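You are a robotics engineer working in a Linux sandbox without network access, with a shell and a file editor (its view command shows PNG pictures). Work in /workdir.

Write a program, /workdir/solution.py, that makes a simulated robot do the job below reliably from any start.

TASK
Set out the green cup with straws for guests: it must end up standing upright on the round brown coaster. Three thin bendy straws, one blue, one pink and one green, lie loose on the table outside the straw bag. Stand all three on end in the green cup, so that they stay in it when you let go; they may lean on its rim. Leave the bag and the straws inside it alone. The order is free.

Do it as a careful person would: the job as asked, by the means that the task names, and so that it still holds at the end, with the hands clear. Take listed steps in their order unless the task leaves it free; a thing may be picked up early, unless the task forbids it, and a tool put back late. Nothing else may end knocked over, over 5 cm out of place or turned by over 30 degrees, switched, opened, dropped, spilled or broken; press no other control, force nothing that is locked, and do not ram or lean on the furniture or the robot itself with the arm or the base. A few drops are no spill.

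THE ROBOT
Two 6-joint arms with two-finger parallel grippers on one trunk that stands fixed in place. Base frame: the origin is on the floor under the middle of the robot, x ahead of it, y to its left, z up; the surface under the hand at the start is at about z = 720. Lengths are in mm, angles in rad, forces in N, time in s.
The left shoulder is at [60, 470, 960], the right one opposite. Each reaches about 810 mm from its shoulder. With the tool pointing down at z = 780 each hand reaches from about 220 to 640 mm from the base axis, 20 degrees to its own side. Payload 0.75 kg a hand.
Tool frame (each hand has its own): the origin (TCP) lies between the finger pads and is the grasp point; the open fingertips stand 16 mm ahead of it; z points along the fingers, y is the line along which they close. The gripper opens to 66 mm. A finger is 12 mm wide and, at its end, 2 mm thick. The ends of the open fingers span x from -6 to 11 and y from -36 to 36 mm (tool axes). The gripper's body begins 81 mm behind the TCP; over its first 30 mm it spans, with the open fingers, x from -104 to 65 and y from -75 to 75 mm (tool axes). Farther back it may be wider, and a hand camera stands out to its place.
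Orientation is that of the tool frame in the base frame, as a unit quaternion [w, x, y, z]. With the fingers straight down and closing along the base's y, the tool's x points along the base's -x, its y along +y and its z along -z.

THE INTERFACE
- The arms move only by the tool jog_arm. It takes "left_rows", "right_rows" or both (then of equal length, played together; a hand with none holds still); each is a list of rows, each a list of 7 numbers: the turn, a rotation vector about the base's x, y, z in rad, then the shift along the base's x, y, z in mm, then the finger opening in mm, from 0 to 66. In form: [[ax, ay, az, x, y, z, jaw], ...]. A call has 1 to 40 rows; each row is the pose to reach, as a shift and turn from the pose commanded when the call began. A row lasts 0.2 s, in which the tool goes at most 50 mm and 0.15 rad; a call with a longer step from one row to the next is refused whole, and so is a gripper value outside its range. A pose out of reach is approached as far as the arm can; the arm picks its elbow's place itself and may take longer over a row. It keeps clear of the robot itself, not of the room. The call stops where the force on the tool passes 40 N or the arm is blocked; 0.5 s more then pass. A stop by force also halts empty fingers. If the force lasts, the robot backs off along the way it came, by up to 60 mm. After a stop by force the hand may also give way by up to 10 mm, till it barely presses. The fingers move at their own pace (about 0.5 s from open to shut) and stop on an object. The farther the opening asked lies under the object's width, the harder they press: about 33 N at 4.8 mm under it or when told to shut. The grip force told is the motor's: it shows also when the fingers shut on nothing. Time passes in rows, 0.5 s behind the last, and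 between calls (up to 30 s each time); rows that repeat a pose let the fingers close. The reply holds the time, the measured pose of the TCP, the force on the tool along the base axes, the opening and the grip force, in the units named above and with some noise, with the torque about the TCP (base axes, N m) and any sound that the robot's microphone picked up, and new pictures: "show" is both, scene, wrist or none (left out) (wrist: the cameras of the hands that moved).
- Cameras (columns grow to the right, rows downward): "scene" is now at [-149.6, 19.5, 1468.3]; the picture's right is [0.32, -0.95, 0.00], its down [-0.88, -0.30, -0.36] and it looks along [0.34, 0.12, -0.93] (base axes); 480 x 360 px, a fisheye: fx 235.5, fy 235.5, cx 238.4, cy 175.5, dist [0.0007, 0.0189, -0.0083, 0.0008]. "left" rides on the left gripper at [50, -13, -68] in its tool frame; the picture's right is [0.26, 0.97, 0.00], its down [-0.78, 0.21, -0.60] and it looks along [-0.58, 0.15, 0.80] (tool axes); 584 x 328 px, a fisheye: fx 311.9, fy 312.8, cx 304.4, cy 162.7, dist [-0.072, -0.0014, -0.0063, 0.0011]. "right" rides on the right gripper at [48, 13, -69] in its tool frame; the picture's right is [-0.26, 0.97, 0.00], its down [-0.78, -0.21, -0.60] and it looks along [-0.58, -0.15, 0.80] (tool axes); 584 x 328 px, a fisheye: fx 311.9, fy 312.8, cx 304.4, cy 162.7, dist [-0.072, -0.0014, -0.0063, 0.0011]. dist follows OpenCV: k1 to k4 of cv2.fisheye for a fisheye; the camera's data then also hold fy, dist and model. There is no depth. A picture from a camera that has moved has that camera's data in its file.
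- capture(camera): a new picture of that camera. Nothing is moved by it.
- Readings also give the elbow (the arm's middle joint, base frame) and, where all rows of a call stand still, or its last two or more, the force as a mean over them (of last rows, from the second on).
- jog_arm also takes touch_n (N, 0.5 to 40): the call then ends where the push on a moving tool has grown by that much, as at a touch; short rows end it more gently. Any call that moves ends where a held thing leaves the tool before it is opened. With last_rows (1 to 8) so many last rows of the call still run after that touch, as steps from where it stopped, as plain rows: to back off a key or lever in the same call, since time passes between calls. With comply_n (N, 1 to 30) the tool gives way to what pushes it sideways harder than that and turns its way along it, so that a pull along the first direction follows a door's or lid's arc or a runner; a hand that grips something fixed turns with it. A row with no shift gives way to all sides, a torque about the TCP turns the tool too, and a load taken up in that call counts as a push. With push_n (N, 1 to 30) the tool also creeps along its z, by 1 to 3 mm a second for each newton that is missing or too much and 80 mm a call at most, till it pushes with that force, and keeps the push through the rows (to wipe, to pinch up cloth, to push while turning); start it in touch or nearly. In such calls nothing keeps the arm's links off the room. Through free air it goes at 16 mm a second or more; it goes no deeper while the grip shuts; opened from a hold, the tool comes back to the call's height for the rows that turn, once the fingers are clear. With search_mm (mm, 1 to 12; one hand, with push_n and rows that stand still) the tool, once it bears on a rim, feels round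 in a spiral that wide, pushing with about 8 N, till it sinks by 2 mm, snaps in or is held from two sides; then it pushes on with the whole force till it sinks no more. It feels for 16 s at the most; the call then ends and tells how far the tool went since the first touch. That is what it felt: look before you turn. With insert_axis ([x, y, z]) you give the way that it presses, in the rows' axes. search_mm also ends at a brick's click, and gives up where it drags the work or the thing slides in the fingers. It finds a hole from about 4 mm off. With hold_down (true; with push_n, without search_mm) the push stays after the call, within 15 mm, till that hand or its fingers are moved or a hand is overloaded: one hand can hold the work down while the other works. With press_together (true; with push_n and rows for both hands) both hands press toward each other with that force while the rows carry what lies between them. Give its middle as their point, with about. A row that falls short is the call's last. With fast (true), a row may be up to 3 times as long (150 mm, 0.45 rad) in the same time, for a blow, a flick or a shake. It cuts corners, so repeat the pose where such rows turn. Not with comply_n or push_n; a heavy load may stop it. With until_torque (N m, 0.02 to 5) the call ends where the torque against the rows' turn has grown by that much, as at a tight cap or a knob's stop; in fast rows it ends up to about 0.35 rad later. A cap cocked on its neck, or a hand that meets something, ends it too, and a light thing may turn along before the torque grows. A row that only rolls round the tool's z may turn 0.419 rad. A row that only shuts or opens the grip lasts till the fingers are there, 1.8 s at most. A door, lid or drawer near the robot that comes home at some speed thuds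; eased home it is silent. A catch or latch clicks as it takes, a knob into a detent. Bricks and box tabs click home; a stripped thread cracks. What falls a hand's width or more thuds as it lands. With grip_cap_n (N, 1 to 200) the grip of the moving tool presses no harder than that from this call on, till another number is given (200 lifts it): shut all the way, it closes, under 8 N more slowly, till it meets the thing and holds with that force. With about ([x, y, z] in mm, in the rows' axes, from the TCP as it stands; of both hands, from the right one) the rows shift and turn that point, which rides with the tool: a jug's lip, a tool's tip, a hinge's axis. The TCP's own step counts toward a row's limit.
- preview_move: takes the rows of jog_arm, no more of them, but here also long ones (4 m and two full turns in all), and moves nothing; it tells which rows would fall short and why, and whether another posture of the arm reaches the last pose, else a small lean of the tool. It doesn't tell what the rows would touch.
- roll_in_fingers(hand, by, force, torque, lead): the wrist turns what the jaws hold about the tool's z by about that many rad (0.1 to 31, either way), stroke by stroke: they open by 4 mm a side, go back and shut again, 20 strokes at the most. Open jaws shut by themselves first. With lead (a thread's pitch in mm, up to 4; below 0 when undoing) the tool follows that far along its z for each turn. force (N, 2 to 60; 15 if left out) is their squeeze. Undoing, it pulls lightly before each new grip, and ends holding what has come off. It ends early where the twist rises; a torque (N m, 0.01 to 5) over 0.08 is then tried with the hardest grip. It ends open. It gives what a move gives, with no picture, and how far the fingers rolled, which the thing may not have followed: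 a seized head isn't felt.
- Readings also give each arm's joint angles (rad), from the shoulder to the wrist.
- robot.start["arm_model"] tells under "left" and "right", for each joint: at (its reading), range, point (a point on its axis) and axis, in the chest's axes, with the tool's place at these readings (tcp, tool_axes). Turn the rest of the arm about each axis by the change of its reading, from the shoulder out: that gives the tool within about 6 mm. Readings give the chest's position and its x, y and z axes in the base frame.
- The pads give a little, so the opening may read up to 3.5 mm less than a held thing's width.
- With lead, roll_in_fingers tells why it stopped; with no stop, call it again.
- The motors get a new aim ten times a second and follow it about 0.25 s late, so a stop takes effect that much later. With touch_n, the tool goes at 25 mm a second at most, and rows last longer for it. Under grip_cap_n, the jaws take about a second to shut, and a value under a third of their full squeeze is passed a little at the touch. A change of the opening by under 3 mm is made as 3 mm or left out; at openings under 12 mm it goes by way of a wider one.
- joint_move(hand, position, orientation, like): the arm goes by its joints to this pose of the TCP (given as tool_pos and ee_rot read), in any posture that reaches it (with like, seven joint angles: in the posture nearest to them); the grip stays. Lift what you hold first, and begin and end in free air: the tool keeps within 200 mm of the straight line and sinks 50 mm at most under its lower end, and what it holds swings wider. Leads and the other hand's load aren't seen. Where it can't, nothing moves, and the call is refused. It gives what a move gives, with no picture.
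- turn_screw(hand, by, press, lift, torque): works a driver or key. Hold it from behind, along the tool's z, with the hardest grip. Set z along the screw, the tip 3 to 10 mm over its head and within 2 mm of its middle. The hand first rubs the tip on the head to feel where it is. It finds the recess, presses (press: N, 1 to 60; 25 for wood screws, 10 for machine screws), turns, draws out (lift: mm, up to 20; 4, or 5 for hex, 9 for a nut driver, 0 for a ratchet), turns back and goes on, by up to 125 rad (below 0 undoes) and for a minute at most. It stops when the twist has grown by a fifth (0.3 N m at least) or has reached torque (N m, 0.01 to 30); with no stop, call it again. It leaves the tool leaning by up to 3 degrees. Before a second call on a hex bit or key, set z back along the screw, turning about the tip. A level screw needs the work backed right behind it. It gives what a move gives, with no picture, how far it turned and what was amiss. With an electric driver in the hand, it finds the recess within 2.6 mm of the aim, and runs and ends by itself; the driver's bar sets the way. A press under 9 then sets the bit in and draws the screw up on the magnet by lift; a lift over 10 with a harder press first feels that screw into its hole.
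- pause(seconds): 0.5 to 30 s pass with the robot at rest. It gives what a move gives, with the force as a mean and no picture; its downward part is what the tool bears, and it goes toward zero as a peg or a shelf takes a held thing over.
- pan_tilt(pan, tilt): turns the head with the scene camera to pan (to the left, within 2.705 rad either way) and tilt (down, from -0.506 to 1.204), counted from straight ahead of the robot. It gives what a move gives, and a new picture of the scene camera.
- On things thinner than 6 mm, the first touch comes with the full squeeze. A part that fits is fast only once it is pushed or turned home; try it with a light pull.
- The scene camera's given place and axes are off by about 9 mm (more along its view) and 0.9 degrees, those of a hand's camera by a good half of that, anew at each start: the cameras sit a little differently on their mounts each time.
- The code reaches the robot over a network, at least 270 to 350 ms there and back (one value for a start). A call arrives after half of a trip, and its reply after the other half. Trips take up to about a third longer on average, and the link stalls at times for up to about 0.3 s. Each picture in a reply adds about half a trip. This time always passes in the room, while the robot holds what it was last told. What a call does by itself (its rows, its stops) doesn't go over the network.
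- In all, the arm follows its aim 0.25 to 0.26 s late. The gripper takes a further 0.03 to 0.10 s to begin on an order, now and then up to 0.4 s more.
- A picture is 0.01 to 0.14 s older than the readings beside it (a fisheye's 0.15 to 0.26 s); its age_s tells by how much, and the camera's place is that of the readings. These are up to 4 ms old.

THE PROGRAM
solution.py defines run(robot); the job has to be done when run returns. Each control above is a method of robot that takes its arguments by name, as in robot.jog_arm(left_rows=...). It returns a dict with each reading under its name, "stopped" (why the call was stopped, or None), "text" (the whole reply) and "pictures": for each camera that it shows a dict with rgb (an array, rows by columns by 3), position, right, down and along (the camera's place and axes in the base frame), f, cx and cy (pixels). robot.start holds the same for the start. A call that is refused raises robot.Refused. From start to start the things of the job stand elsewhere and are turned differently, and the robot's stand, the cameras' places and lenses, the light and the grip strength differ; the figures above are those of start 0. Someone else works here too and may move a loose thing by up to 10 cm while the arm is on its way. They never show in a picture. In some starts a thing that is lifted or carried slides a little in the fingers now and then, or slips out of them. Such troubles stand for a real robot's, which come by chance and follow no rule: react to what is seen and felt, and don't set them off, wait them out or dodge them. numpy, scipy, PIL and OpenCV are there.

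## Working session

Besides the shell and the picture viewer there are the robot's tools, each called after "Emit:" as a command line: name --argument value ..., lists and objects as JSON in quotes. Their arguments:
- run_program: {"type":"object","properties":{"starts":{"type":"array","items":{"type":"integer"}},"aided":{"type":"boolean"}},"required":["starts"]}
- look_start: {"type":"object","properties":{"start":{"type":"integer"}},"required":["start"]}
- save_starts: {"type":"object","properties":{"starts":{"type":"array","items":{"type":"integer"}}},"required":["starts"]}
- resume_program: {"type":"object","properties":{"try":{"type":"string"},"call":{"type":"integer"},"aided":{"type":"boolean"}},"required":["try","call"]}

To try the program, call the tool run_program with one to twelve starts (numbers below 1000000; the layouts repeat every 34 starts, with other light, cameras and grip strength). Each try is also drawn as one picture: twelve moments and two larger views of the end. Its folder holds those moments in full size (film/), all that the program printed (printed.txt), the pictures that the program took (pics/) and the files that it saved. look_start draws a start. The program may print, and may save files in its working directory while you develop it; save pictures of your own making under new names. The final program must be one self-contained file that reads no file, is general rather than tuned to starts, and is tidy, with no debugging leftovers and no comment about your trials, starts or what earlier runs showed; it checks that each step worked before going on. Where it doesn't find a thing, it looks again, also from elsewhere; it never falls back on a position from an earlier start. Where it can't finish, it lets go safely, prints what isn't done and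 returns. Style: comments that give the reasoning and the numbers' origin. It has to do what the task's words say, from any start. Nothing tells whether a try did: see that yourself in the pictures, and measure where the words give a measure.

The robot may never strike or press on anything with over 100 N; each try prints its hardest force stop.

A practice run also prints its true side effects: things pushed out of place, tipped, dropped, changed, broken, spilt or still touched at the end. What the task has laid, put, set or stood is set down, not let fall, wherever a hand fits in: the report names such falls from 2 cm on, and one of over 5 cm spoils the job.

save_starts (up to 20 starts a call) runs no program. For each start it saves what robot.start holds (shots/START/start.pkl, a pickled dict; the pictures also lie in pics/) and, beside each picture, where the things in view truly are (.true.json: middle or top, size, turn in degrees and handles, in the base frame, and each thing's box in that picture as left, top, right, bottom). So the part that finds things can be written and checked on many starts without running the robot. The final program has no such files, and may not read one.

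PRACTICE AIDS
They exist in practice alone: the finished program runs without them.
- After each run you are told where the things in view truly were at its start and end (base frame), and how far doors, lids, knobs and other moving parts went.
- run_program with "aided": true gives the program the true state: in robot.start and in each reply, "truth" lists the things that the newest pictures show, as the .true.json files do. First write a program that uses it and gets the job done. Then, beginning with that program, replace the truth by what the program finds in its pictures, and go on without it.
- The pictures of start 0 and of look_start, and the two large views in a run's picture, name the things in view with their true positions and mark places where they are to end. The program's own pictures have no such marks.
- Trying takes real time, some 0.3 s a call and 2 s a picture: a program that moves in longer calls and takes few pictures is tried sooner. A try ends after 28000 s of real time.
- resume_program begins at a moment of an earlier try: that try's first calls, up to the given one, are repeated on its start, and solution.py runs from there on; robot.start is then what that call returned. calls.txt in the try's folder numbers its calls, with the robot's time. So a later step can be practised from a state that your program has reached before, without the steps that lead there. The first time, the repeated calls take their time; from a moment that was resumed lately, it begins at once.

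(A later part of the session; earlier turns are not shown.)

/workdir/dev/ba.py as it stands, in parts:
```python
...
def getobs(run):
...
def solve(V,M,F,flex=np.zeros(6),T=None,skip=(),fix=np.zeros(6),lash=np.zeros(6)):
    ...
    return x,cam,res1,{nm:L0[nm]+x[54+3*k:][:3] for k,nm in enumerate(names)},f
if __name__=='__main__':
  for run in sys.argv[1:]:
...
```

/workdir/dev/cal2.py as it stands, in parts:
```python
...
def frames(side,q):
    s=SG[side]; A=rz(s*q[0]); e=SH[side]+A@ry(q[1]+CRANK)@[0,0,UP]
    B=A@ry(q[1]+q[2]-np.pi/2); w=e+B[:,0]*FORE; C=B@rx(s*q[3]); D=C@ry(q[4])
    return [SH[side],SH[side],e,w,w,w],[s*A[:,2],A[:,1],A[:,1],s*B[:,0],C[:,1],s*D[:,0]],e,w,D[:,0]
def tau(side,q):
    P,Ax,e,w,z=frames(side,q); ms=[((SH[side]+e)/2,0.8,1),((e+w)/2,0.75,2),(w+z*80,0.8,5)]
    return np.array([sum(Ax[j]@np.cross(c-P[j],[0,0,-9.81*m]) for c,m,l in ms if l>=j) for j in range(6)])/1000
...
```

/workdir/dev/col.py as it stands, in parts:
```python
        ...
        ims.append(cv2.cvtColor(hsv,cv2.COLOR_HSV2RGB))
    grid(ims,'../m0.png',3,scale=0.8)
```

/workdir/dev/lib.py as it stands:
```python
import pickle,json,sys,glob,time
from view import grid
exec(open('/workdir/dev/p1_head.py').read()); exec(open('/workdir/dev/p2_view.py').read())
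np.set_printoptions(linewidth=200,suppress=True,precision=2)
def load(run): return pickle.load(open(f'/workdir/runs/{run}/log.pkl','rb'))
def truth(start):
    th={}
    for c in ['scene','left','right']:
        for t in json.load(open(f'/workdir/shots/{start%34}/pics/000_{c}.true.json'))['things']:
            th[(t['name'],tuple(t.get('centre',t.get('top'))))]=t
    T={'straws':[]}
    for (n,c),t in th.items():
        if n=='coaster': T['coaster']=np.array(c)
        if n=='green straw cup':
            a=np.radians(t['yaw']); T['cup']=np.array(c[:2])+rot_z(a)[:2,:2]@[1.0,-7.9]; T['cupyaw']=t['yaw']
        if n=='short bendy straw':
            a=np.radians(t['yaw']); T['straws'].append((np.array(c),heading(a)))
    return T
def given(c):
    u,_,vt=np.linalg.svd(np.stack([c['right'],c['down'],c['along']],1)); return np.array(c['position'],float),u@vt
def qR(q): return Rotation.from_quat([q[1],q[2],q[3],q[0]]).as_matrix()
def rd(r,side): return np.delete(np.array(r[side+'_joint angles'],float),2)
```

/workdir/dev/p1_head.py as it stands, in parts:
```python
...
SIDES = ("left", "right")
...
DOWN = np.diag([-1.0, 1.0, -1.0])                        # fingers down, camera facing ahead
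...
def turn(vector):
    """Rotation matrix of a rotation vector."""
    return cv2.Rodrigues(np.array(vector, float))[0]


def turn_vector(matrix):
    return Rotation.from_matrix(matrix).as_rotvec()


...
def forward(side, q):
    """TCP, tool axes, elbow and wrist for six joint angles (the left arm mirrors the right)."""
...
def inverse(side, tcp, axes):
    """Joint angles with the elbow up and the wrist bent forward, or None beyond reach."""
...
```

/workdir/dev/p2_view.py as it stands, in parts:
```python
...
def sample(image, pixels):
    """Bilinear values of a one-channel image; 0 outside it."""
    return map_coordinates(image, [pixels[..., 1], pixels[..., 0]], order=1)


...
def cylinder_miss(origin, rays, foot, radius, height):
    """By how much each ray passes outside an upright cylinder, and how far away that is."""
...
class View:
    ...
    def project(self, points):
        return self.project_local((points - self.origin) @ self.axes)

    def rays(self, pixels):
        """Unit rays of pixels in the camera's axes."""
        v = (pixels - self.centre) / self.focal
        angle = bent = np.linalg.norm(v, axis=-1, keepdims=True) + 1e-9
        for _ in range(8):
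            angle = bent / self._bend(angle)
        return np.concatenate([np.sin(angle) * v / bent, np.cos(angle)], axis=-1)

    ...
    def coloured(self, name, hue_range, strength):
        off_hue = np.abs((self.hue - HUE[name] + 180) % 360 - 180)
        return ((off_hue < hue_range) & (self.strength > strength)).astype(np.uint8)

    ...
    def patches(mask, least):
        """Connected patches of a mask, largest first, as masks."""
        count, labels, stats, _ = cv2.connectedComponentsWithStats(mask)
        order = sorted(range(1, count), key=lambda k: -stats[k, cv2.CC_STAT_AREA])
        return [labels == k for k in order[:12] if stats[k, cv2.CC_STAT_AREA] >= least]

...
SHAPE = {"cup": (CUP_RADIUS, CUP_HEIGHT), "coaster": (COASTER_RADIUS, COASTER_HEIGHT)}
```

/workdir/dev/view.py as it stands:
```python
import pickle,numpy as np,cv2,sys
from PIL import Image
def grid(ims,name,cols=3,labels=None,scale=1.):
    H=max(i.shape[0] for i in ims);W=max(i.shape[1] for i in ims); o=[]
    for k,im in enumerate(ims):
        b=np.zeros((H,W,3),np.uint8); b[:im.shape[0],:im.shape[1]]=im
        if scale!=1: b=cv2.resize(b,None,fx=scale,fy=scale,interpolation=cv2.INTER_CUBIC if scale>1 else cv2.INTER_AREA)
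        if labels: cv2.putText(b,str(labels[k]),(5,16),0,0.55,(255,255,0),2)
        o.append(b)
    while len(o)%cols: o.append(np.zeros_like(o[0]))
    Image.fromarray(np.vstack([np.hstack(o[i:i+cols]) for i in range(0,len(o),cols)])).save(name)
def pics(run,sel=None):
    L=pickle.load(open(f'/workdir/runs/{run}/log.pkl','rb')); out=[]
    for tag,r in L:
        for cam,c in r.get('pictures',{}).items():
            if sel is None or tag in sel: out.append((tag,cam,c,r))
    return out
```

```bash
cd /workdir/dev && cat > fr.py <<'E'
exec(open('/workdir/dev/lib.py').read())
from cal2 import frames,tau
for run in sys.argv[1:]:
  L=load(run)
  for side in SIDES:
    r=L[0][2]; q=rd(r,side); p,R=forward(side,q)[:2]; A=[]
    for n,k,r in L[1:]:
        if n=='jog_arm' and side+'_rows' in k:
            row=np.array(k[side+'_rows'][-1]); p=p+row[3:6]; R=turn(row[:3])@R
            qc=inverse(side,p,R); q0=q; q=rd(r,side); P,Ax,*_=frames(side,q); tcp=forward(side,q)[0]
            F=np.array(r.get(side+'_mean force',r[side+'_contact_force'])); Mo=np.array(r[side+'_moment'])
            t=np.array([Ax[j]@(np.cross(tcp-P[j],F)/1000+Mo) for j in range(6)])
            if qc is not None: A.append(np.r_[np.degrees(qc-q),t,np.degrees(q-q0),tau(side,q)])
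    A=np.array(A); o=''
    for j in range(6):
        c=np.polyfit(A[:,6+j],A[:,j],1); big=np.abs(A[:,12+j])>3; b=np.polyfit(np.sign(A[big,12+j]),A[big,j],1)
        o+=f' |k{c[0]:.2f} o{c[1]:.2f} r{np.std(A[:,j]-np.polyval(c,A[:,6+j])):.2f} b{b[0]:.2f} r{np.std(A[big,j]-np.polyval(b,np.sign(A[big,12+j]))):.2f}'
    print(run[4:],side[0],o)
    if run==sys.argv[1] and side=='left': print(A[:,[1,7,13,19,2,8,14,4,10,16]])
E
python3 fr.py 004_start2 004_start6 004_start17 004_start1
```

```text
start2 l  |k-0.14 o0.14 r0.17 b0.09 r0.18 |k-0.01 o-0.12 r1.13 b0.93 r0.66 |k-0.12 o0.32 r0.89 b0.60 r0.91 |k2.49 o-1.03 r1.57 b0.81 r1.85 |k0.04 o-0.25 r1.28 b0.61 r1.19 |k14.04 o1.03 r1.44 b-0.44 r1.80
[[ -0.69  -0.12 -33.29   2.45   0.97  -4.04  33.58  -0.47  -2.72  -0.69]
 [  0.67   0.89  25.04   4.95  -0.26   4.67 -20.4   -0.51   3.15  -4.98]
 [  0.52   0.52   7.39   5.43   0.12   3.8   -0.69  -0.53   1.92   5.96]
 [ -0.87   1.54  18.79   7.31   1.97   5.62 -27.9   -3.18   4.33  -3.61]
 [ -2.56  -0.16 -11.12   6.43   1.68  -5.41  21.37  -2.57  -3.39 -26.87]
 [  1.16   1.82  22.4    7.87  -1.58   5.61 -32.66   1.08   3.88  46.98]
 [ -0.99   0.74 -29.28   5.68  -0.34  -4.35  46.29   0.37  -2.69 -52.08]
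 [  0.66   0.88  13.87   6.7   -0.18   4.95 -13.01  -0.23   2.89  13.92]
 [ -1.23   2.85  -9.8    5.63   1.33  -2.16  28.02   0.63  -1.29 -33.4 ]
 [  1.45  -2.69   4.41   5.5    0.8   -2.33   5.56   1.96   0.49  31.97]
 [  0.94   2.47  26.99   8.21  -1.31   6.33 -67.67   0.74   4.39  30.08]
 [ -1.23  -0.12 -40.57   5.22   0.43  -4.83  38.5   -0.39  -2.93 -11.97]
 [ -0.46  -0.14 -29.39   2.35   0.76  -4.07  22.46  -0.32  -2.94   4.01]
 [  0.83   1.64  49.45   7.05  -1.03   5.56 -44.     0.28   4.04  -4.01]]
start2 r  |k-0.29 o0.36 r0.26 b0.16 r0.30 |k-0.20 o-0.09 r1.09 b0.90 r0.66 |k-0.08 o0.92 r0.83 b0.38 r0.86 |k2.71 o-1.49 r1.62 b0.92 r1.84 |k-0.02 o-1.00 r1.45 b0.56 r1.40 |k29.78 o1.67 r1.32 b-0.45 r1.95
start6 l  |k-0.18 o0.27 r0.30 b0.17 r0.29 |k-0.19 o-0.17 r1.10 b0.93 r0.63 |k-0.10 o0.77 r0.78 b0.43 r0.82 |k3.57 o-1.52 r1.62 b0.95 r1.97 |k0.01 o-0.73 r1.43 b0.69 r1.32 |k24.09 o1.15 r1.52 b-0.43 r2.00
start6 r  |k-0.20 o0.31 r0.33 b0.19 r0.32 |k0.05 o-0.29 r1.18 b0.94 r0.72 |k-0.14 o0.87 r0.87 b0.65 r0.90 |k3.82 o-1.62 r1.49 b1.08 r1.82 |k0.02 o-1.02 r1.49 b0.56 r1.38 |k17.05 o1.37 r1.58 b-0.38 r2.00
start17 l  |k-0.21 o0.27 r0.24 b0.17 r0.24 |k-0.03 o-0.34 r1.08 b0.84 r0.69 |k-0.11 o0.68 r0.77 b0.49 r0.82 |k2.87 o-1.26 r1.54 b0.81 r1.92 |k0.01 o-0.52 r1.26 b0.67 r1.07 |k20.42 o1.09 r1.21 b-0.52 r1.88
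start17 r  |k-0.26 o0.28 r0.36 b0.10 r0.41 |k0.01 o-0.15 r1.14 b0.79 r0.83 |k-0.11 o1.10 r1.04 b0.53 r1.08 |k3.91 o-1.80 r1.69 b1.24 r1.97 |k-0.00 o-1.25 r1.53 b0.57 r1.42 |k34.22 o1.55 r1.41 b-0.59 r2.23
start1 l  |k-0.03 o0.06 r0.39 b0.08 r0.38 |k0.00 o-0.29 r1.15 b1.07 r0.44 |k-0.15 o-0.03 r0.39 b0.65 r0.47 |k0.27 o0.20 r0.92 b0.05 r0.94 |k0.10 o0.03 r0.96 b0.32 r0.96 |k0.08 o0.20 r0.85 b-0.27 r0.82
start1 r  |k-0.27 o0.38 r0.34 b0.11 r0.40 |k0.05 o-0.16 r1.07 b0.77 r0.75 |k-0.12 o0.83 r0.95 b0.58 r1.00 |k2.71 o-1.57 r1.47 b0.90 r1.78 |k0.03 o-1.19 r1.54 b0.69 r1.38 |k30.87 o2.09 r1.48 b-0.48 r1.92
```

```bash
cd /workdir/dev && cat > fr2.py <<'E'
exec(open('/workdir/dev/lib.py').read())
L=load(sys.argv[1]); side=sys.argv[2]
r=L[0][2]; q=rd(r,side); p,R=forward(side,q)[:2]; R=DOWN
for n,k,r in L[1:]:
    if n=='jog_arm' and side+'_rows' in k:
        row=np.array(k[side+'_rows'][-1]); p=p+row[3:6]; R=turn(row[:3])@R
        qc=inverse(side,p,R); q0=q; q=rd(r,side); pm,Rm=forward(side,q)[:2]
        print(np.degrees(qc-q).round(1),np.sign(q-q0).astype(int),(p-pm).round(1),np.degrees(turn_vector(R@Rm.T)).round(1),r.get(side+'_mean force'),[l for l in r['text'].split('\n') if not l.startswith(('left_','right_','chest','head','t:')) and 'allow' not in l])
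E
python3 fr2.py 004_start6 left
```

```text
[-0.1 -1.   1.1 -0.2 -1.   0.3] [-1 -1  1  1  1 -1] [-2.   1.6 -1.5] [ 0.1 -1.   0.3] [11.63, -3.5, 3.31] []
[ 0.2  0.3  0.8 -0.3 -1.7  0.3] [ 1  1 -1 -1 -1  1] [ 1.6 -1.8 -6.3] [-0.2 -0.6  0.1] [-8.12, 9.13, -2.2] []
[ 0.6  0.4  1.  -1.  -1.2  0.7] [ 1  1 -1 -1  1 -1] [-0.9  0.2 -7.3] [ 0.7 -0.7 -0.4] [-2.97, 4.92, 0.97] []
[-0.1 -0.3  1.3 -0.4 -2.7  0.2] [-1  1 -1  1 -1 -1] [ 4.2 -1.5 -3.5] [-1.  -1.5 -0. ] [-13.17, 12.26, -1.31] []
[-0.3 -2.4  1.8  0.3 -2.9 -0.1] [-1 -1  1  1 -1  1] [ 2.5  2.8 12.9] [-1.1 -3.2  1. ] [17.7, -6.5, -0.53] []
[ 0.5  0.3 -0.  -0.2 -0.4  0.4] [ 1  1 -1 -1  1  1] [-2.  -2.9 -3.2] [ 0.3 -0.3 -0.1] [-15.9, 17.65, -2.98] []
[ 0.3 -1.3  0.6 -1.3 -0.8  1.7] [ 1 -1  1 -1 -1  1] [ 0.4 -1.3  9.4] [-1.6 -1.6  0.2] [10.15, -13.15, -1.47] []
[ 0.3  0.4  0.4 -1.2 -1.2  1.3] [ 1  1 -1  1  1 -1] [ 0.8 -2.3 -3.9] [-0.3 -1.  -0.2] [-5.36, 12.09, 0.54] []
[-0.2 -1.1  1.2 -5.8  0.2  5.8] [-1 -1  1 -1 -1 -1] [ 0.6 -0.4  9.9] [-2.2 -1.8 -0.7] [6.58, -13.18, -7.54] []
[-0.   1.5  0.7 -2.3  1.6  3.1] [ 1  1  1 -1  1  1] [-1.   0.3 -7.1] [-0.6 -1.  -0.6] [1.91, -0.4, 6.04] []
[-0.   0.4 -0.2 -0.4 -0.7  0.6] [-1  1 -1  1  1  1] [ 2.9 -0.8 -3.5] [-0.1 -0.7  0.5] [-14.83, 16.07, 0.51] []
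[ 0.4 -1.6  1.  -0.5 -1.2  1.1] [-1 -1  1  1 -1  1] [-1.6  0.6  5.8] [-0.9 -1.6  0.7] [10.9, -12.06, 2.8] []
[ 0.  -1.2  1.7 -0.4 -1.   0.5] [-1 -1  1 -1  1  1] [-4.4  2.2 -3.7] [ 0.3 -0.6  0.4] [11.99, -3.72, 2.47] []
```

```bash
cd /workdir/dev && cat > orn.py <<'E'
exec(open('/workdir/dev/ba.py').read().split("if __name__")[0])
ims=[]
for run in ['004_start2','004_start6','004_start1','004_start17']:
    T=truth(int(run.split('start')[1])); V,M,F=getobs(run)
    if run=='004_start17': V=[v for v in V if v.i<12 or v.camera=='scene']+[v for v in V if v.camera=='right' and not v.obs.pop('cup',0) is None]
    x,cam,res1,L,f=solve(V,M,F); A=np.zeros((3,3));b=np.zeros(3);n=0; foot=np.r_[L['cup'][:2],720]; R=[]
    for v in V:
        if 'cup' not in v.obs or not v.fine: continue
        v.origin,v.axes=cam(x,v)
        m,w=cylinder_miss(v.origin,v.obs['cup'][1]@v.axes.T,foot,*SHAPE['cup']); z=v.origin[2]+w*(v.obs['cup'][1]@v.axes.T)[:,2]; R+=list(zip(z,m))
        for p in v.patches(v.coloured('figure',25,.25),30)[:1]:
            px=np.argwhere(p)[:,::-1].mean(0); d=v.axes@v.rays(px)
            if cylinder_miss(v.origin,d[None],foot,*SHAPE['cup'])[0][0]<25:
                P=np.eye(3)-np.outer(d,d); A+=P;b+=P@v.origin;n+=1; hs=(np.median(v.hue[p]),np.median(v.strength[p]))
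        if np.linalg.norm(v.origin-foot)<380 and len(ims)<8:
            az,z=np.meshgrid(np.radians(T['cupyaw']+np.arange(0,360,1.)),np.arange(835,715,-.75))
            P=np.stack([foot[0]+44*np.cos(az),foot[1]+44*np.sin(az),z],-1); uv=v.project(P).astype(np.float32)
            im=cv2.remap(v.rgb.astype(np.float32),uv[...,0],uv[...,1],cv2.INTER_LINEAR); vis=((v.origin-P)[...,0]*np.cos(az)+(v.origin-P)[...,1]*np.sin(az))>0
            im=(np.clip(im*1.6,0,1)**.7*255*vis[...,None]).astype(np.uint8); im[:6,::45]=255; im[16,::4]=255; ims.append(im)
    R=np.array(R); print(run,'miss top/mid/bottom',[np.median(R[s,1]).round(1) for s in (R[:,0]>822,(R[:,0]>721)&(R[:,0]<822),R[:,0]<721) if s.any()])
    if n>1: P=np.linalg.solve(A,b)-foot; print('  purple n',n,'r',np.hypot(*P[:2]).round(1),'z',P[2].round(1),'az-yaw',(np.degrees(np.arctan2(P[1],P[0]))-T['cupyaw'])%360,hs)
grid(ims,'../m0.png',4,scale=1.2)
E
python3 orn.py
```

```text
004_start2 miss top/mid/bottom [np.float64(1.2), np.float64(0.2), np.float64(-1.5)]
  purple n 11 r 53.6 z 68.1 az-yaw 81.69499120813532 (np.float32(-135.749), np.float32(0.33262622))
004_start6 miss top/mid/bottom [np.float64(-0.5), np.float64(-0.5), np.float64(-2.0)]
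004_start1 miss top/mid/bottom [np.float64(0.8), np.float64(0.3), np.float64(-1.4)]
  purple n 8 r 54.0 z 69.1 az-yaw 81.26289507432028 (np.float32(-135.4071), np.float32(0.3400702))
004_start17 miss top/mid/bottom [np.float64(1.1), np.float64(0.7)]
  purple n 3 r 52.3 z 73.8 az-yaw 87.45998306688526 (np.float32(-136.60547), np.float32(0.299451))
```

View /workdir/m0.png

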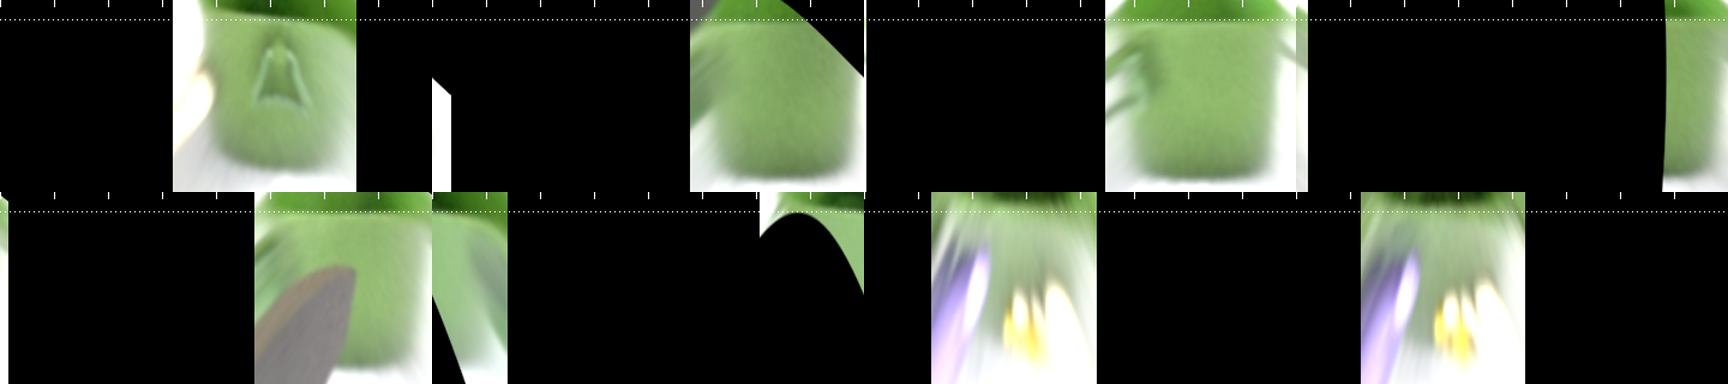

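```bash
cd /workdir/dev && cat > gl.py <<'E'
exec(open('/workdir/dev/ba.py').read().split("if __name__")[0])
ims=[]
for run in ['004_start2','004_start6','004_start1','004_start17']:
    V,M,F=getobs(run)
    if run=='004_start17':
        for v in V:
            if v.i>=14: v.obs.pop('cup',None)
    x,cam,res1,L,f=solve(V,M,F)
    X,Y=np.meshgrid(np.arange(250,860,2.),np.arange(-600,400,2.),indexing='ij'); P=np.stack([X,Y,0*X+812],-1)
    ang=np.linspace(0,2*np.pi,32,endpoint=False); best=np.zeros(X.shape)
    for v in V:
        if not v.fine: continue
        v.origin,v.axes=cam(x,v)
        bh=cv2.morphologyEx(np.log(v.level+.05),cv2.MORPH_BLACKHAT,np.ones((7,7),np.uint8))
        bh=bh*(v.strength<.25)*(cv2.dilate(v.level,np.ones((5,5),np.uint8))>.42)
        uv=v.project(P); m=sample(np.minimum(bh,.12),uv).astype(np.float32); m=cv2.dilate(m,np.ones((2,2),np.uint8))
        k=np.zeros((43,43),np.float32); cv2.circle(k,(21*16,21*16),int(38.5/2*16),1.,1,8,4); k/=k.sum()
        s=cv2.filter2D(m,-1,k,borderType=cv2.BORDER_CONSTANT)/.12; best=np.maximum(best,s)
    ims.append(np.repeat((best*255).astype(np.uint8)[::-1,::-1,None],3,2)); o=[]
    b=best.copy()
    for _ in range(6):
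        i=np.unravel_index(b.argmax(),b.shape); o.append((int(X[i]),int(Y[i]),round(float(b[i]),2))); b[np.hypot(X-X[i],Y-Y[i])<70]=0
    print(run,o)
grid(ims,'../m0.png',4,scale=.8)
E
python3 gl.py
```

```text
004_start2 [(558, -248, 0.99), (670, -240, 0.93), (674, -338, 0.89), (592, -400, 0.82), (692, -536, 0.77), (530, -482, 0.74)]
004_start6 [(546, -298, 0.93), (658, -292, 0.88), (538, -440, 0.82), (666, -392, 0.79), (526, -524, 0.66), (514, 300, 0.66)]
004_start1 [(612, -240, 0.98), (720, -226, 0.82), (726, -330, 0.72), (538, 164, 0.71), (580, -490, 0.71), (592, -408, 0.7)]
004_start17 [(492, -304, 1.0), (604, -296, 0.97), (606, -394, 0.91), (592, -536, 0.84), (534, -446, 0.76), (470, -510, 0.71)]
```

```bash
cd /workdir/dev && ls && cat p1_head.py
```

```text
ba.py
base.py
cal.py
cal2.py
col.py
devwrap.py
e1.py
e2.py
expbase.py
fing.py
fr.py
fr2.py
gl.py
lib.py
orn.py
p1_head.py
p2_view.py
view.py
"""Set the green cup on the cork coaster and stand the three loose straws in it.

Lengths are in mm and angles in rad, in the base frame unless a name says otherwise.
"""
import math
from itertools import product

import cv2
import numpy as np
from scipy.ndimage import map_coordinates
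from scipy.optimize import least_squares
from scipy.spatial.transform import Rotation

# ---------------------------------------------------------------------------------------------
# The things of the job (sizes as measured on them)

TABLE = 720.0
CUP_RADIUS, CUP_HEIGHT, CUP_WALL, CUP_FLOOR = 42.5, 103.0, 2.5, 4.0
COASTER_RADIUS, COASTER_HEIGHT = 50.0, 6.0
STRAW_LENGTH, STRAW_RADIUS = 197.0, 3.0
STRAWS = ("blue", "pink", "green")
# Hues in degrees, once the table's own colour is taken for white (see View).
HUE = {"coaster": 5, "cup": 60, "green": 125, "blue": 172, "figure": 230, "pink": 318}

# ---------------------------------------------------------------------------------------------
# The robot (link lengths and ranges as in robot.start["arm_model"])

SIDES = ("left", "right")
OTHER = {"left": "right", "right": "left"}
OUTWARD = {"left": 1.0, "right": -1.0}
UPPER_ARM, FOREARM, HAND, CRANK = 305.85, 300.0, 199.7, 0.196
JOINT_LOW = np.array([-3.054, -1.815, 0.035, -3.054, -1.833, -3.054])
JOINT_HIGH = np.array([3.054, 1.222, 3.107, 3.054, 2.199, 3.054])
FLANGE = np.array([[0.0, 0, 1], [0, 1, 0], [-1, 0, 0]])  # tool axes in the last link's axes
DOWN = np.diag([-1.0, 1.0, -1.0])                        # fingers down, camera facing ahead
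UP = np.array([0.0, 0.0, 1.0])
OPEN = 66.0
# Outlines of the fingertips as the hand's camera sees them (tool x and z on the gripping face): a
# point of the upper edge, the two corners of the end, a point of the lower edge.
NEAR_FINGER = np.array([[20.5, -17.0], [8.5, 16.0], [-1.7, 16.0], [-3.5, 2.0]])
FAR_FINGER = np.array([[13.8, -7.0], [8.5, 16.0], [-1.7, 16.0], [-5.2, 0.5]])


def rot_x(a):
    c, s = math.cos(a), math.sin(a)
    return np.array([[1, 0, 0], [0, c, -s], [0, s, c]])


def rot_y(a):
    c, s = math.cos(a), math.sin(a)
    return np.array([[c, 0, s], [0, 1, 0], [-s, 0, c]])


def rot_z(a):
    c, s = math.cos(a), math.sin(a)
    return np.array([[c, -s, 0], [s, c, 0], [0, 0, 1]])


def turn(vector):
    """Rotation matrix of a rotation vector."""
    return cv2.Rodrigues(np.array(vector, float))[0]


def turn_vector(matrix):
    return Rotation.from_matrix(matrix).as_rotvec()


def unit(v):
    return v / np.linalg.norm(v, axis=-1, keepdims=True)


def heading(angle):
    return np.array([math.cos(angle), math.sin(angle), 0.0])


def wrap(angle):
    return (angle + math.pi) % (2 * math.pi) - math.pi


def tool_axes(yaw, pitch=0.0, roll=0.0):
    """Fingers down with the camera facing along yaw; pitch swings them that way, roll sideways."""
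    return rot_z(yaw) @ rot_y(-pitch) @ rot_x(roll) @ DOWN


def shoulder(side):
    return np.array([60.0, 470.0 * OUTWARD[side], 960.0])


def forward(side, q):
    """TCP, tool axes, elbow and wrist for six joint angles (the left arm mirrors the right)."""
    s = -OUTWARD[side]
    waist = rot_z(s * q[0])
    elbow = shoulder(side) + UPPER_ARM * (waist @ rot_y(q[1] + CRANK))[:, 2]
    forearm = waist @ rot_y(q[1] + q[2] - math.pi / 2)
    wrist = elbow + FOREARM * forearm[:, 0]
    axes = forearm @ rot_x(s * q[3]) @ rot_y(q[4]) @ rot_x(s * q[5]) @ FLANGE
    return wrist + HAND * axes[:, 2], axes, elbow, wrist


def inverse(side, tcp, axes):
    """Joint angles with the elbow up and the wrist bent forward, or None beyond reach."""
    s = -OUTWARD[side]
    x, y, z = tcp - HAND * axes[:, 2] - shoulder(side)
    span = math.sqrt(x * x + y * y + z * z)
    if not 120 < span < UPPER_ARM + FOREARM - 1:
        return None
    yaw, rise = math.atan2(y, x), math.asin(z / span)
    lift = math.acos((UPPER_ARM**2 + span**2 - FOREARM**2) / (2 * UPPER_ARM * span)) + rise
    droop = math.acos((FOREARM**2 + span**2 - UPPER_ARM**2) / (2 * FOREARM * span)) - rise
    m = (rot_z(yaw) @ rot_y(droop)).T @ axes @ FLANGE.T
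    return np.array([s * yaw, math.pi / 2 - lift - CRANK, droop + lift + CRANK,
                     s * math.atan2(m[1, 0], -m[2, 0]), math.acos(max(-1, min(1, m[0, 0]))),
                     s * math.atan2(m[0, 1], m[0, 2])])
```

```bash
cd /workdir/dev && cat p2_view.py
```

```text
# ---------------------------------------------------------------------------------------------
# Pictures

def sample(image, pixels):
    """Bilinear values of a one-channel image; 0 outside it."""
    return map_coordinates(image, [pixels[..., 1], pixels[..., 0]], order=1)


def edge_near(image, pixels, normals, reach):
    """Shift each pixel along its normal onto the dark-to-bright edge, to a part of a pixel."""
    steps = np.arange(-reach, reach + 0.1, 0.25)
    profile = sample(image, pixels[:, None] + steps[None, :, None] * normals[:, None])
    weight = np.maximum(np.diff(profile, axis=1), 0) ** 2
    return pixels + normals * (weight @ (steps[1:] - 0.125) / (weight.sum(1) + 1e-6))[:, None]


def cylinder_miss(origin, rays, foot, radius, height):
    """By how much each ray passes outside an upright cylinder, and how far away that is."""
    sink = np.minimum(rays[:, 2], -1e-3)
    near, far = (foot[2] + height - origin[2]) / sink, (foot[2] - origin[2]) / sink
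    offset, flat = origin[:2] - foot[:2], rays[:, :2]
    way = np.clip(-(flat @ offset) / ((flat**2).sum(1) + 1e-9), near, far)
    return np.linalg.norm(offset + flat * way[:, None], axis=1) - radius, way


def on_level(origin, rays, z):
    """Where rays meet the level z; rays that do not sink land very far away."""
    return origin + rays * ((z - origin[2]) / np.minimum(rays[..., 2], -1e-3))[..., None]


def in_work_area(p):
    """The part of the table that the hands can reach, with a rim to spare."""
    return 100 < p[0] < 850 and abs(p[1]) < 600


class Streak:
    """A straight stripe in a picture: its two end rays, and what lies just beyond each end."""

    def __init__(self, ends, beyond, width):
        self.ends, self.beyond, self.width = ends, beyond, width
        self.normal = unit(np.cross(ends[0], ends[1]))


class View:
    """One picture, taken from a known place, with its colours told against the white table."""

    def __init__(self, camera, picture, origin, axes, joints=None):
        self.camera, self.joints, self.origin, self.axes = camera, joints, origin, axes
        self.focal = np.array([picture["f"], picture.get("fy", picture["f"])], float)
        self.centre = np.array([picture["cx"], picture["cy"]], float)
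        self.dist = np.array(picture.get("dist", np.zeros(4)), float)
        self.fine = camera != "scene"  # from the head, a straw is hardly two pixels wide
        rgb = cv2.GaussianBlur(np.asarray(picture["rgb"], np.float32), (0, 0), 0.8)
        self.size = np.array(rgb.shape[1::-1])
        self.rgb = rgb / self._table_colour(rgb)
        self.level = self.rgb.mean(2)
        # Logarithms make the colour independent of shade; the 0.05 tames grain in the dark.
        red, green, blue = np.moveaxis(np.log(self.rgb + 0.05), 2, 0)
        u, v = (red - blue) / math.sqrt(2), (2 * green - red - blue) / math.sqrt(6)
        self.hue, self.strength = np.degrees(np.arctan2(v, u)), np.hypot(u, v)
        self.bare = ((self.strength < 0.16) & (self.level > 0.42)).astype(np.float32)
        self.black = ((self.strength < 0.2) & (self.level < 0.36)).astype(np.float32)

    def _table_colour(self, rgb):
        """The table is the brightest large thing where the work area is expected."""
        x, y = np.meshgrid(np.arange(200.0, 800, 8), np.arange(-400.0, 400, 8))
        pixels = self.project(np.stack([x.ravel(), y.ravel(), np.full(x.size, TABLE)], 1))
        pixels = np.unique(pixels[self.contains(pixels)].astype(int), axis=0)
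        colours = rgb[pixels[:, 1], pixels[:, 0]] if len(pixels) > 300 else rgb.reshape(-1, 3)
        blue = colours[:, 2]  # the channel in which the wooden wall is dark
        return np.maximum(np.median(colours[blue >= np.percentile(blue, 70)], axis=0), 20)

    def _bend(self, angle):
        return 1 + sum(k * angle ** (2 * i + 2) for i, k in enumerate(self.dist))

    def project_local(self, v):
        """Pixels of points given in the camera's axes (OpenCV's fisheye model)."""
        off_axis = np.linalg.norm(v[..., :2], axis=-1, keepdims=True) + 1e-9
        angle = np.minimum(np.arctan2(off_axis, v[..., 2:]), 1.5)
        return self.centre + self.focal * angle * self._bend(angle) * v[..., :2] / off_axis

    def project(self, points):
        return self.project_local((points - self.origin) @ self.axes)

    def rays(self, pixels):
        """Unit rays of pixels in the camera's axes."""
        v = (pixels - self.centre) / self.focal
        angle = bent = np.linalg.norm(v, axis=-1, keepdims=True) + 1e-9
        for _ in range(8):
            angle = bent / self._bend(angle)
        return np.concatenate([np.sin(angle) * v / bent, np.cos(angle)], axis=-1)

    def contains(self, pixels, border=2):
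        return np.all((pixels >= border) & (pixels < self.size - 1 - border), axis=-1)

    def coloured(self, name, hue_range, strength):
        off_hue = np.abs((self.hue - HUE[name] + 180) % 360 - 180)
        return ((off_hue < hue_range) & (self.strength > strength)).astype(np.uint8)

    @staticmethod
    def patches(mask, least):
        """Connected patches of a mask, largest first, as masks."""
        count, labels, stats, _ = cv2.connectedComponentsWithStats(mask)
        order = sorted(range(1, count), key=lambda k: -stats[k, cv2.CC_STAT_AREA])
        return [labels == k for k in order[:12] if stats[k, cv2.CC_STAT_AREA] >= least]

    def _outline(self, patch):
        """Rays along a patch's edge, only where it borders on bare table and so is not hidden."""
        contours = cv2.findContours(patch.astype(np.uint8), cv2.RETR_EXTERNAL,
                                    cv2.CHAIN_APPROX_NONE)[0]
        ring = max(contours, key=len)[:, 0].astype(float)
        along = np.roll(ring, -3, axis=0) - np.roll(ring, 3, axis=0) + 1e-6
        normals = unit(np.stack([-along[:, 1], along[:, 0]], 1))
        reach = 4.0 if self.fine else 3.0
        free = (sample(self.bare, ring + reach * normals) > 0.9) & self.contains(ring, 6)
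        return self.rays(edge_near(self.rgb[..., 2], ring[free], normals[free], reach))

    def find_round(self, name, base=TABLE, slack=2.5):
        """The coaster or the upright cup: (middle of its foot, rays of its outline) or None.

        The thing's known shape is slid over the table until it fits a patch of its colour; that
        rejects the stain, the sponge and the bottle, and copes with a part being hidden.
        """
        radius, height = SHAPE[name]
        mask = self.coloured(name, 14, 0.27) if name == "coaster" else self.coloured(name, 24, 0.25)
        best, best_score = None, 0.0
        for patch in self.patches(mask, 400 if self.fine else 80):
            inside = np.argwhere(patch)[:, ::-1].astype(float)
            area, inside = len(inside), self.rays(inside[::max(1, len(inside) // 60)]) @ self.axes.T
            guess = on_level(self.origin, unit(inside.mean(0)), base + height / 2)
            pixel = np.linalg.norm(guess - self.origin) / self.focal[0]
            if not in_work_area(guess) or not 1500 < area * pixel**2 < 20000:
                continue
            outline = self._outline(patch)
            if len(outline) * pixel < 90:  # under a third of the way round fixes no place
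                continue
            edge = outline @ self.axes.T

            def miss(xy, rays):
                return cylinder_miss(self.origin, rays, (*xy, base), radius, height)[0]

            def misfit(xy):
                return (np.minimum(np.abs(miss(xy, edge[::3])), 10).mean()
                        + np.clip(miss(xy, inside), 0, 10).mean())

            start = min((guess[:2] + d for d in product(range(-48, 49, 8), repeat=2)), key=misfit)
            xy = least_squares(miss, start, args=(edge,), loss="cauchy", f_scale=slack / 2).x
            fits = np.abs(miss(xy, edge)) < max(slack, pixel)
            score = fits.sum() * pixel
            if fits.mean() > 0.6 and (miss(xy, inside) < 6).mean() > 0.9 and score > best_score:
                best, best_score = (np.array([*xy, base]), outline[fits]), score
        return best

    def streaks(self, colour):
        """Straight stripes of a straw's colour, largest first; pieces in one line are joined."""
        tint = self.strength * np.cos(np.radians(self.hue - HUE[colour]))
        # Taking away whatever is wider than a straw removes the bluish floor and shadows.
        kernel = np.ones((45, 45) if self.fine else (7, 7), np.uint8)
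        thin = cv2.morphologyEx(np.maximum(tint, 0), cv2.MORPH_TOPHAT, kernel)
        least = 0.17 if self.fine else 0.085
        mask = self.coloured(colour, 22, least) & (thin > least) & (self.level > 0.14)
        pieces = [np.argwhere(p)[:, ::-1] for p in self.patches(mask, 25 if self.fine else 10)]
        found = []
        while pieces:
            pixels = pieces.pop(0)
            rays = self.rays(pixels)
            _, spread, (middle, along, normal) = np.linalg.svd(rays, full_matrices=False)
            if spread[1] < 2.5 * spread[2]:
                continue
            width = math.sqrt(12 / len(rays)) * spread[2]  # of an evenly filled stripe
            in_line = [np.abs(self.rays(p) @ normal).mean() < 0.8 * width for p in pieces]
            pixels = np.vstack([pixels] + [p for p, yes in zip(pieces, in_line) if yes])
            pieces = [p for p, yes in zip(pieces, in_line) if not yes]
            found.append(self._streak(pixels, tint, width))
        return found

    def _streak(self, pixels, tint, width):
        rays = self.rays(pixels)
        weight = np.sqrt(tint[pixels[:, 1], pixels[:, 0]])[:, None]
        middle, along, _ = np.linalg.svd(rays * weight, full_matrices=False)[2]
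        middle = middle * np.sign(middle[2])
        angles = np.arctan2(rays @ along, rays @ middle)
        ends, beyond = [], []
        for limit, way in ((angles.min(), -1), (angles.max(), 1)):
            # The true end lies where the colour has faded to half, whatever the blur.
            steps = limit + way * np.arange(-10, 8.1, 0.25) / self.focal[0]
            line = np.outer(np.cos(steps), middle) + np.outer(np.sin(steps), along)
            trace = self.project_local(line)
            profile = sample(tint * self.level, trace)
            strong = np.nonzero(profile[:49] >= 0.5 * np.median(profile[:24]))[0]
            ends.append(line[strong[-1] if len(strong) else 40])
            past = trace[52:]
            if not self.contains(past).all() or sample(self.black, past).mean() > 0.3:
                beyond.append("hidden")
            else:
                beyond.append("table" if sample(self.bare, past).mean() > 0.7 else "thing")
        return Streak(np.array(ends), beyond, width)

    def find_lying(self, colour, slack=8.0):
        """A straw on the table: (visible ends, which of them are true ends, streak) or None."""
        for streak in self.streaks(colour):
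            ends = on_level(self.origin, streak.ends @ self.axes.T, TABLE + STRAW_RADIUS)
            length = np.linalg.norm(ends[1] - ends[0])
            width = streak.width * np.linalg.norm(ends - self.origin, axis=1).mean()
            true = [b == "table" for b in streak.beyond]
            shortest = STRAW_LENGTH - slack if all(true) else 40
            if (in_work_area(ends.mean(0)) and shortest < length < STRAW_LENGTH + slack
                    and 3 < width < (14 if self.fine else 20)):
                return ends, true, streak
        return None


SHAPE = {"cup": (CUP_RADIUS, CUP_HEIGHT), "coaster": (COASTER_RADIUS, COASTER_HEIGHT)}
```

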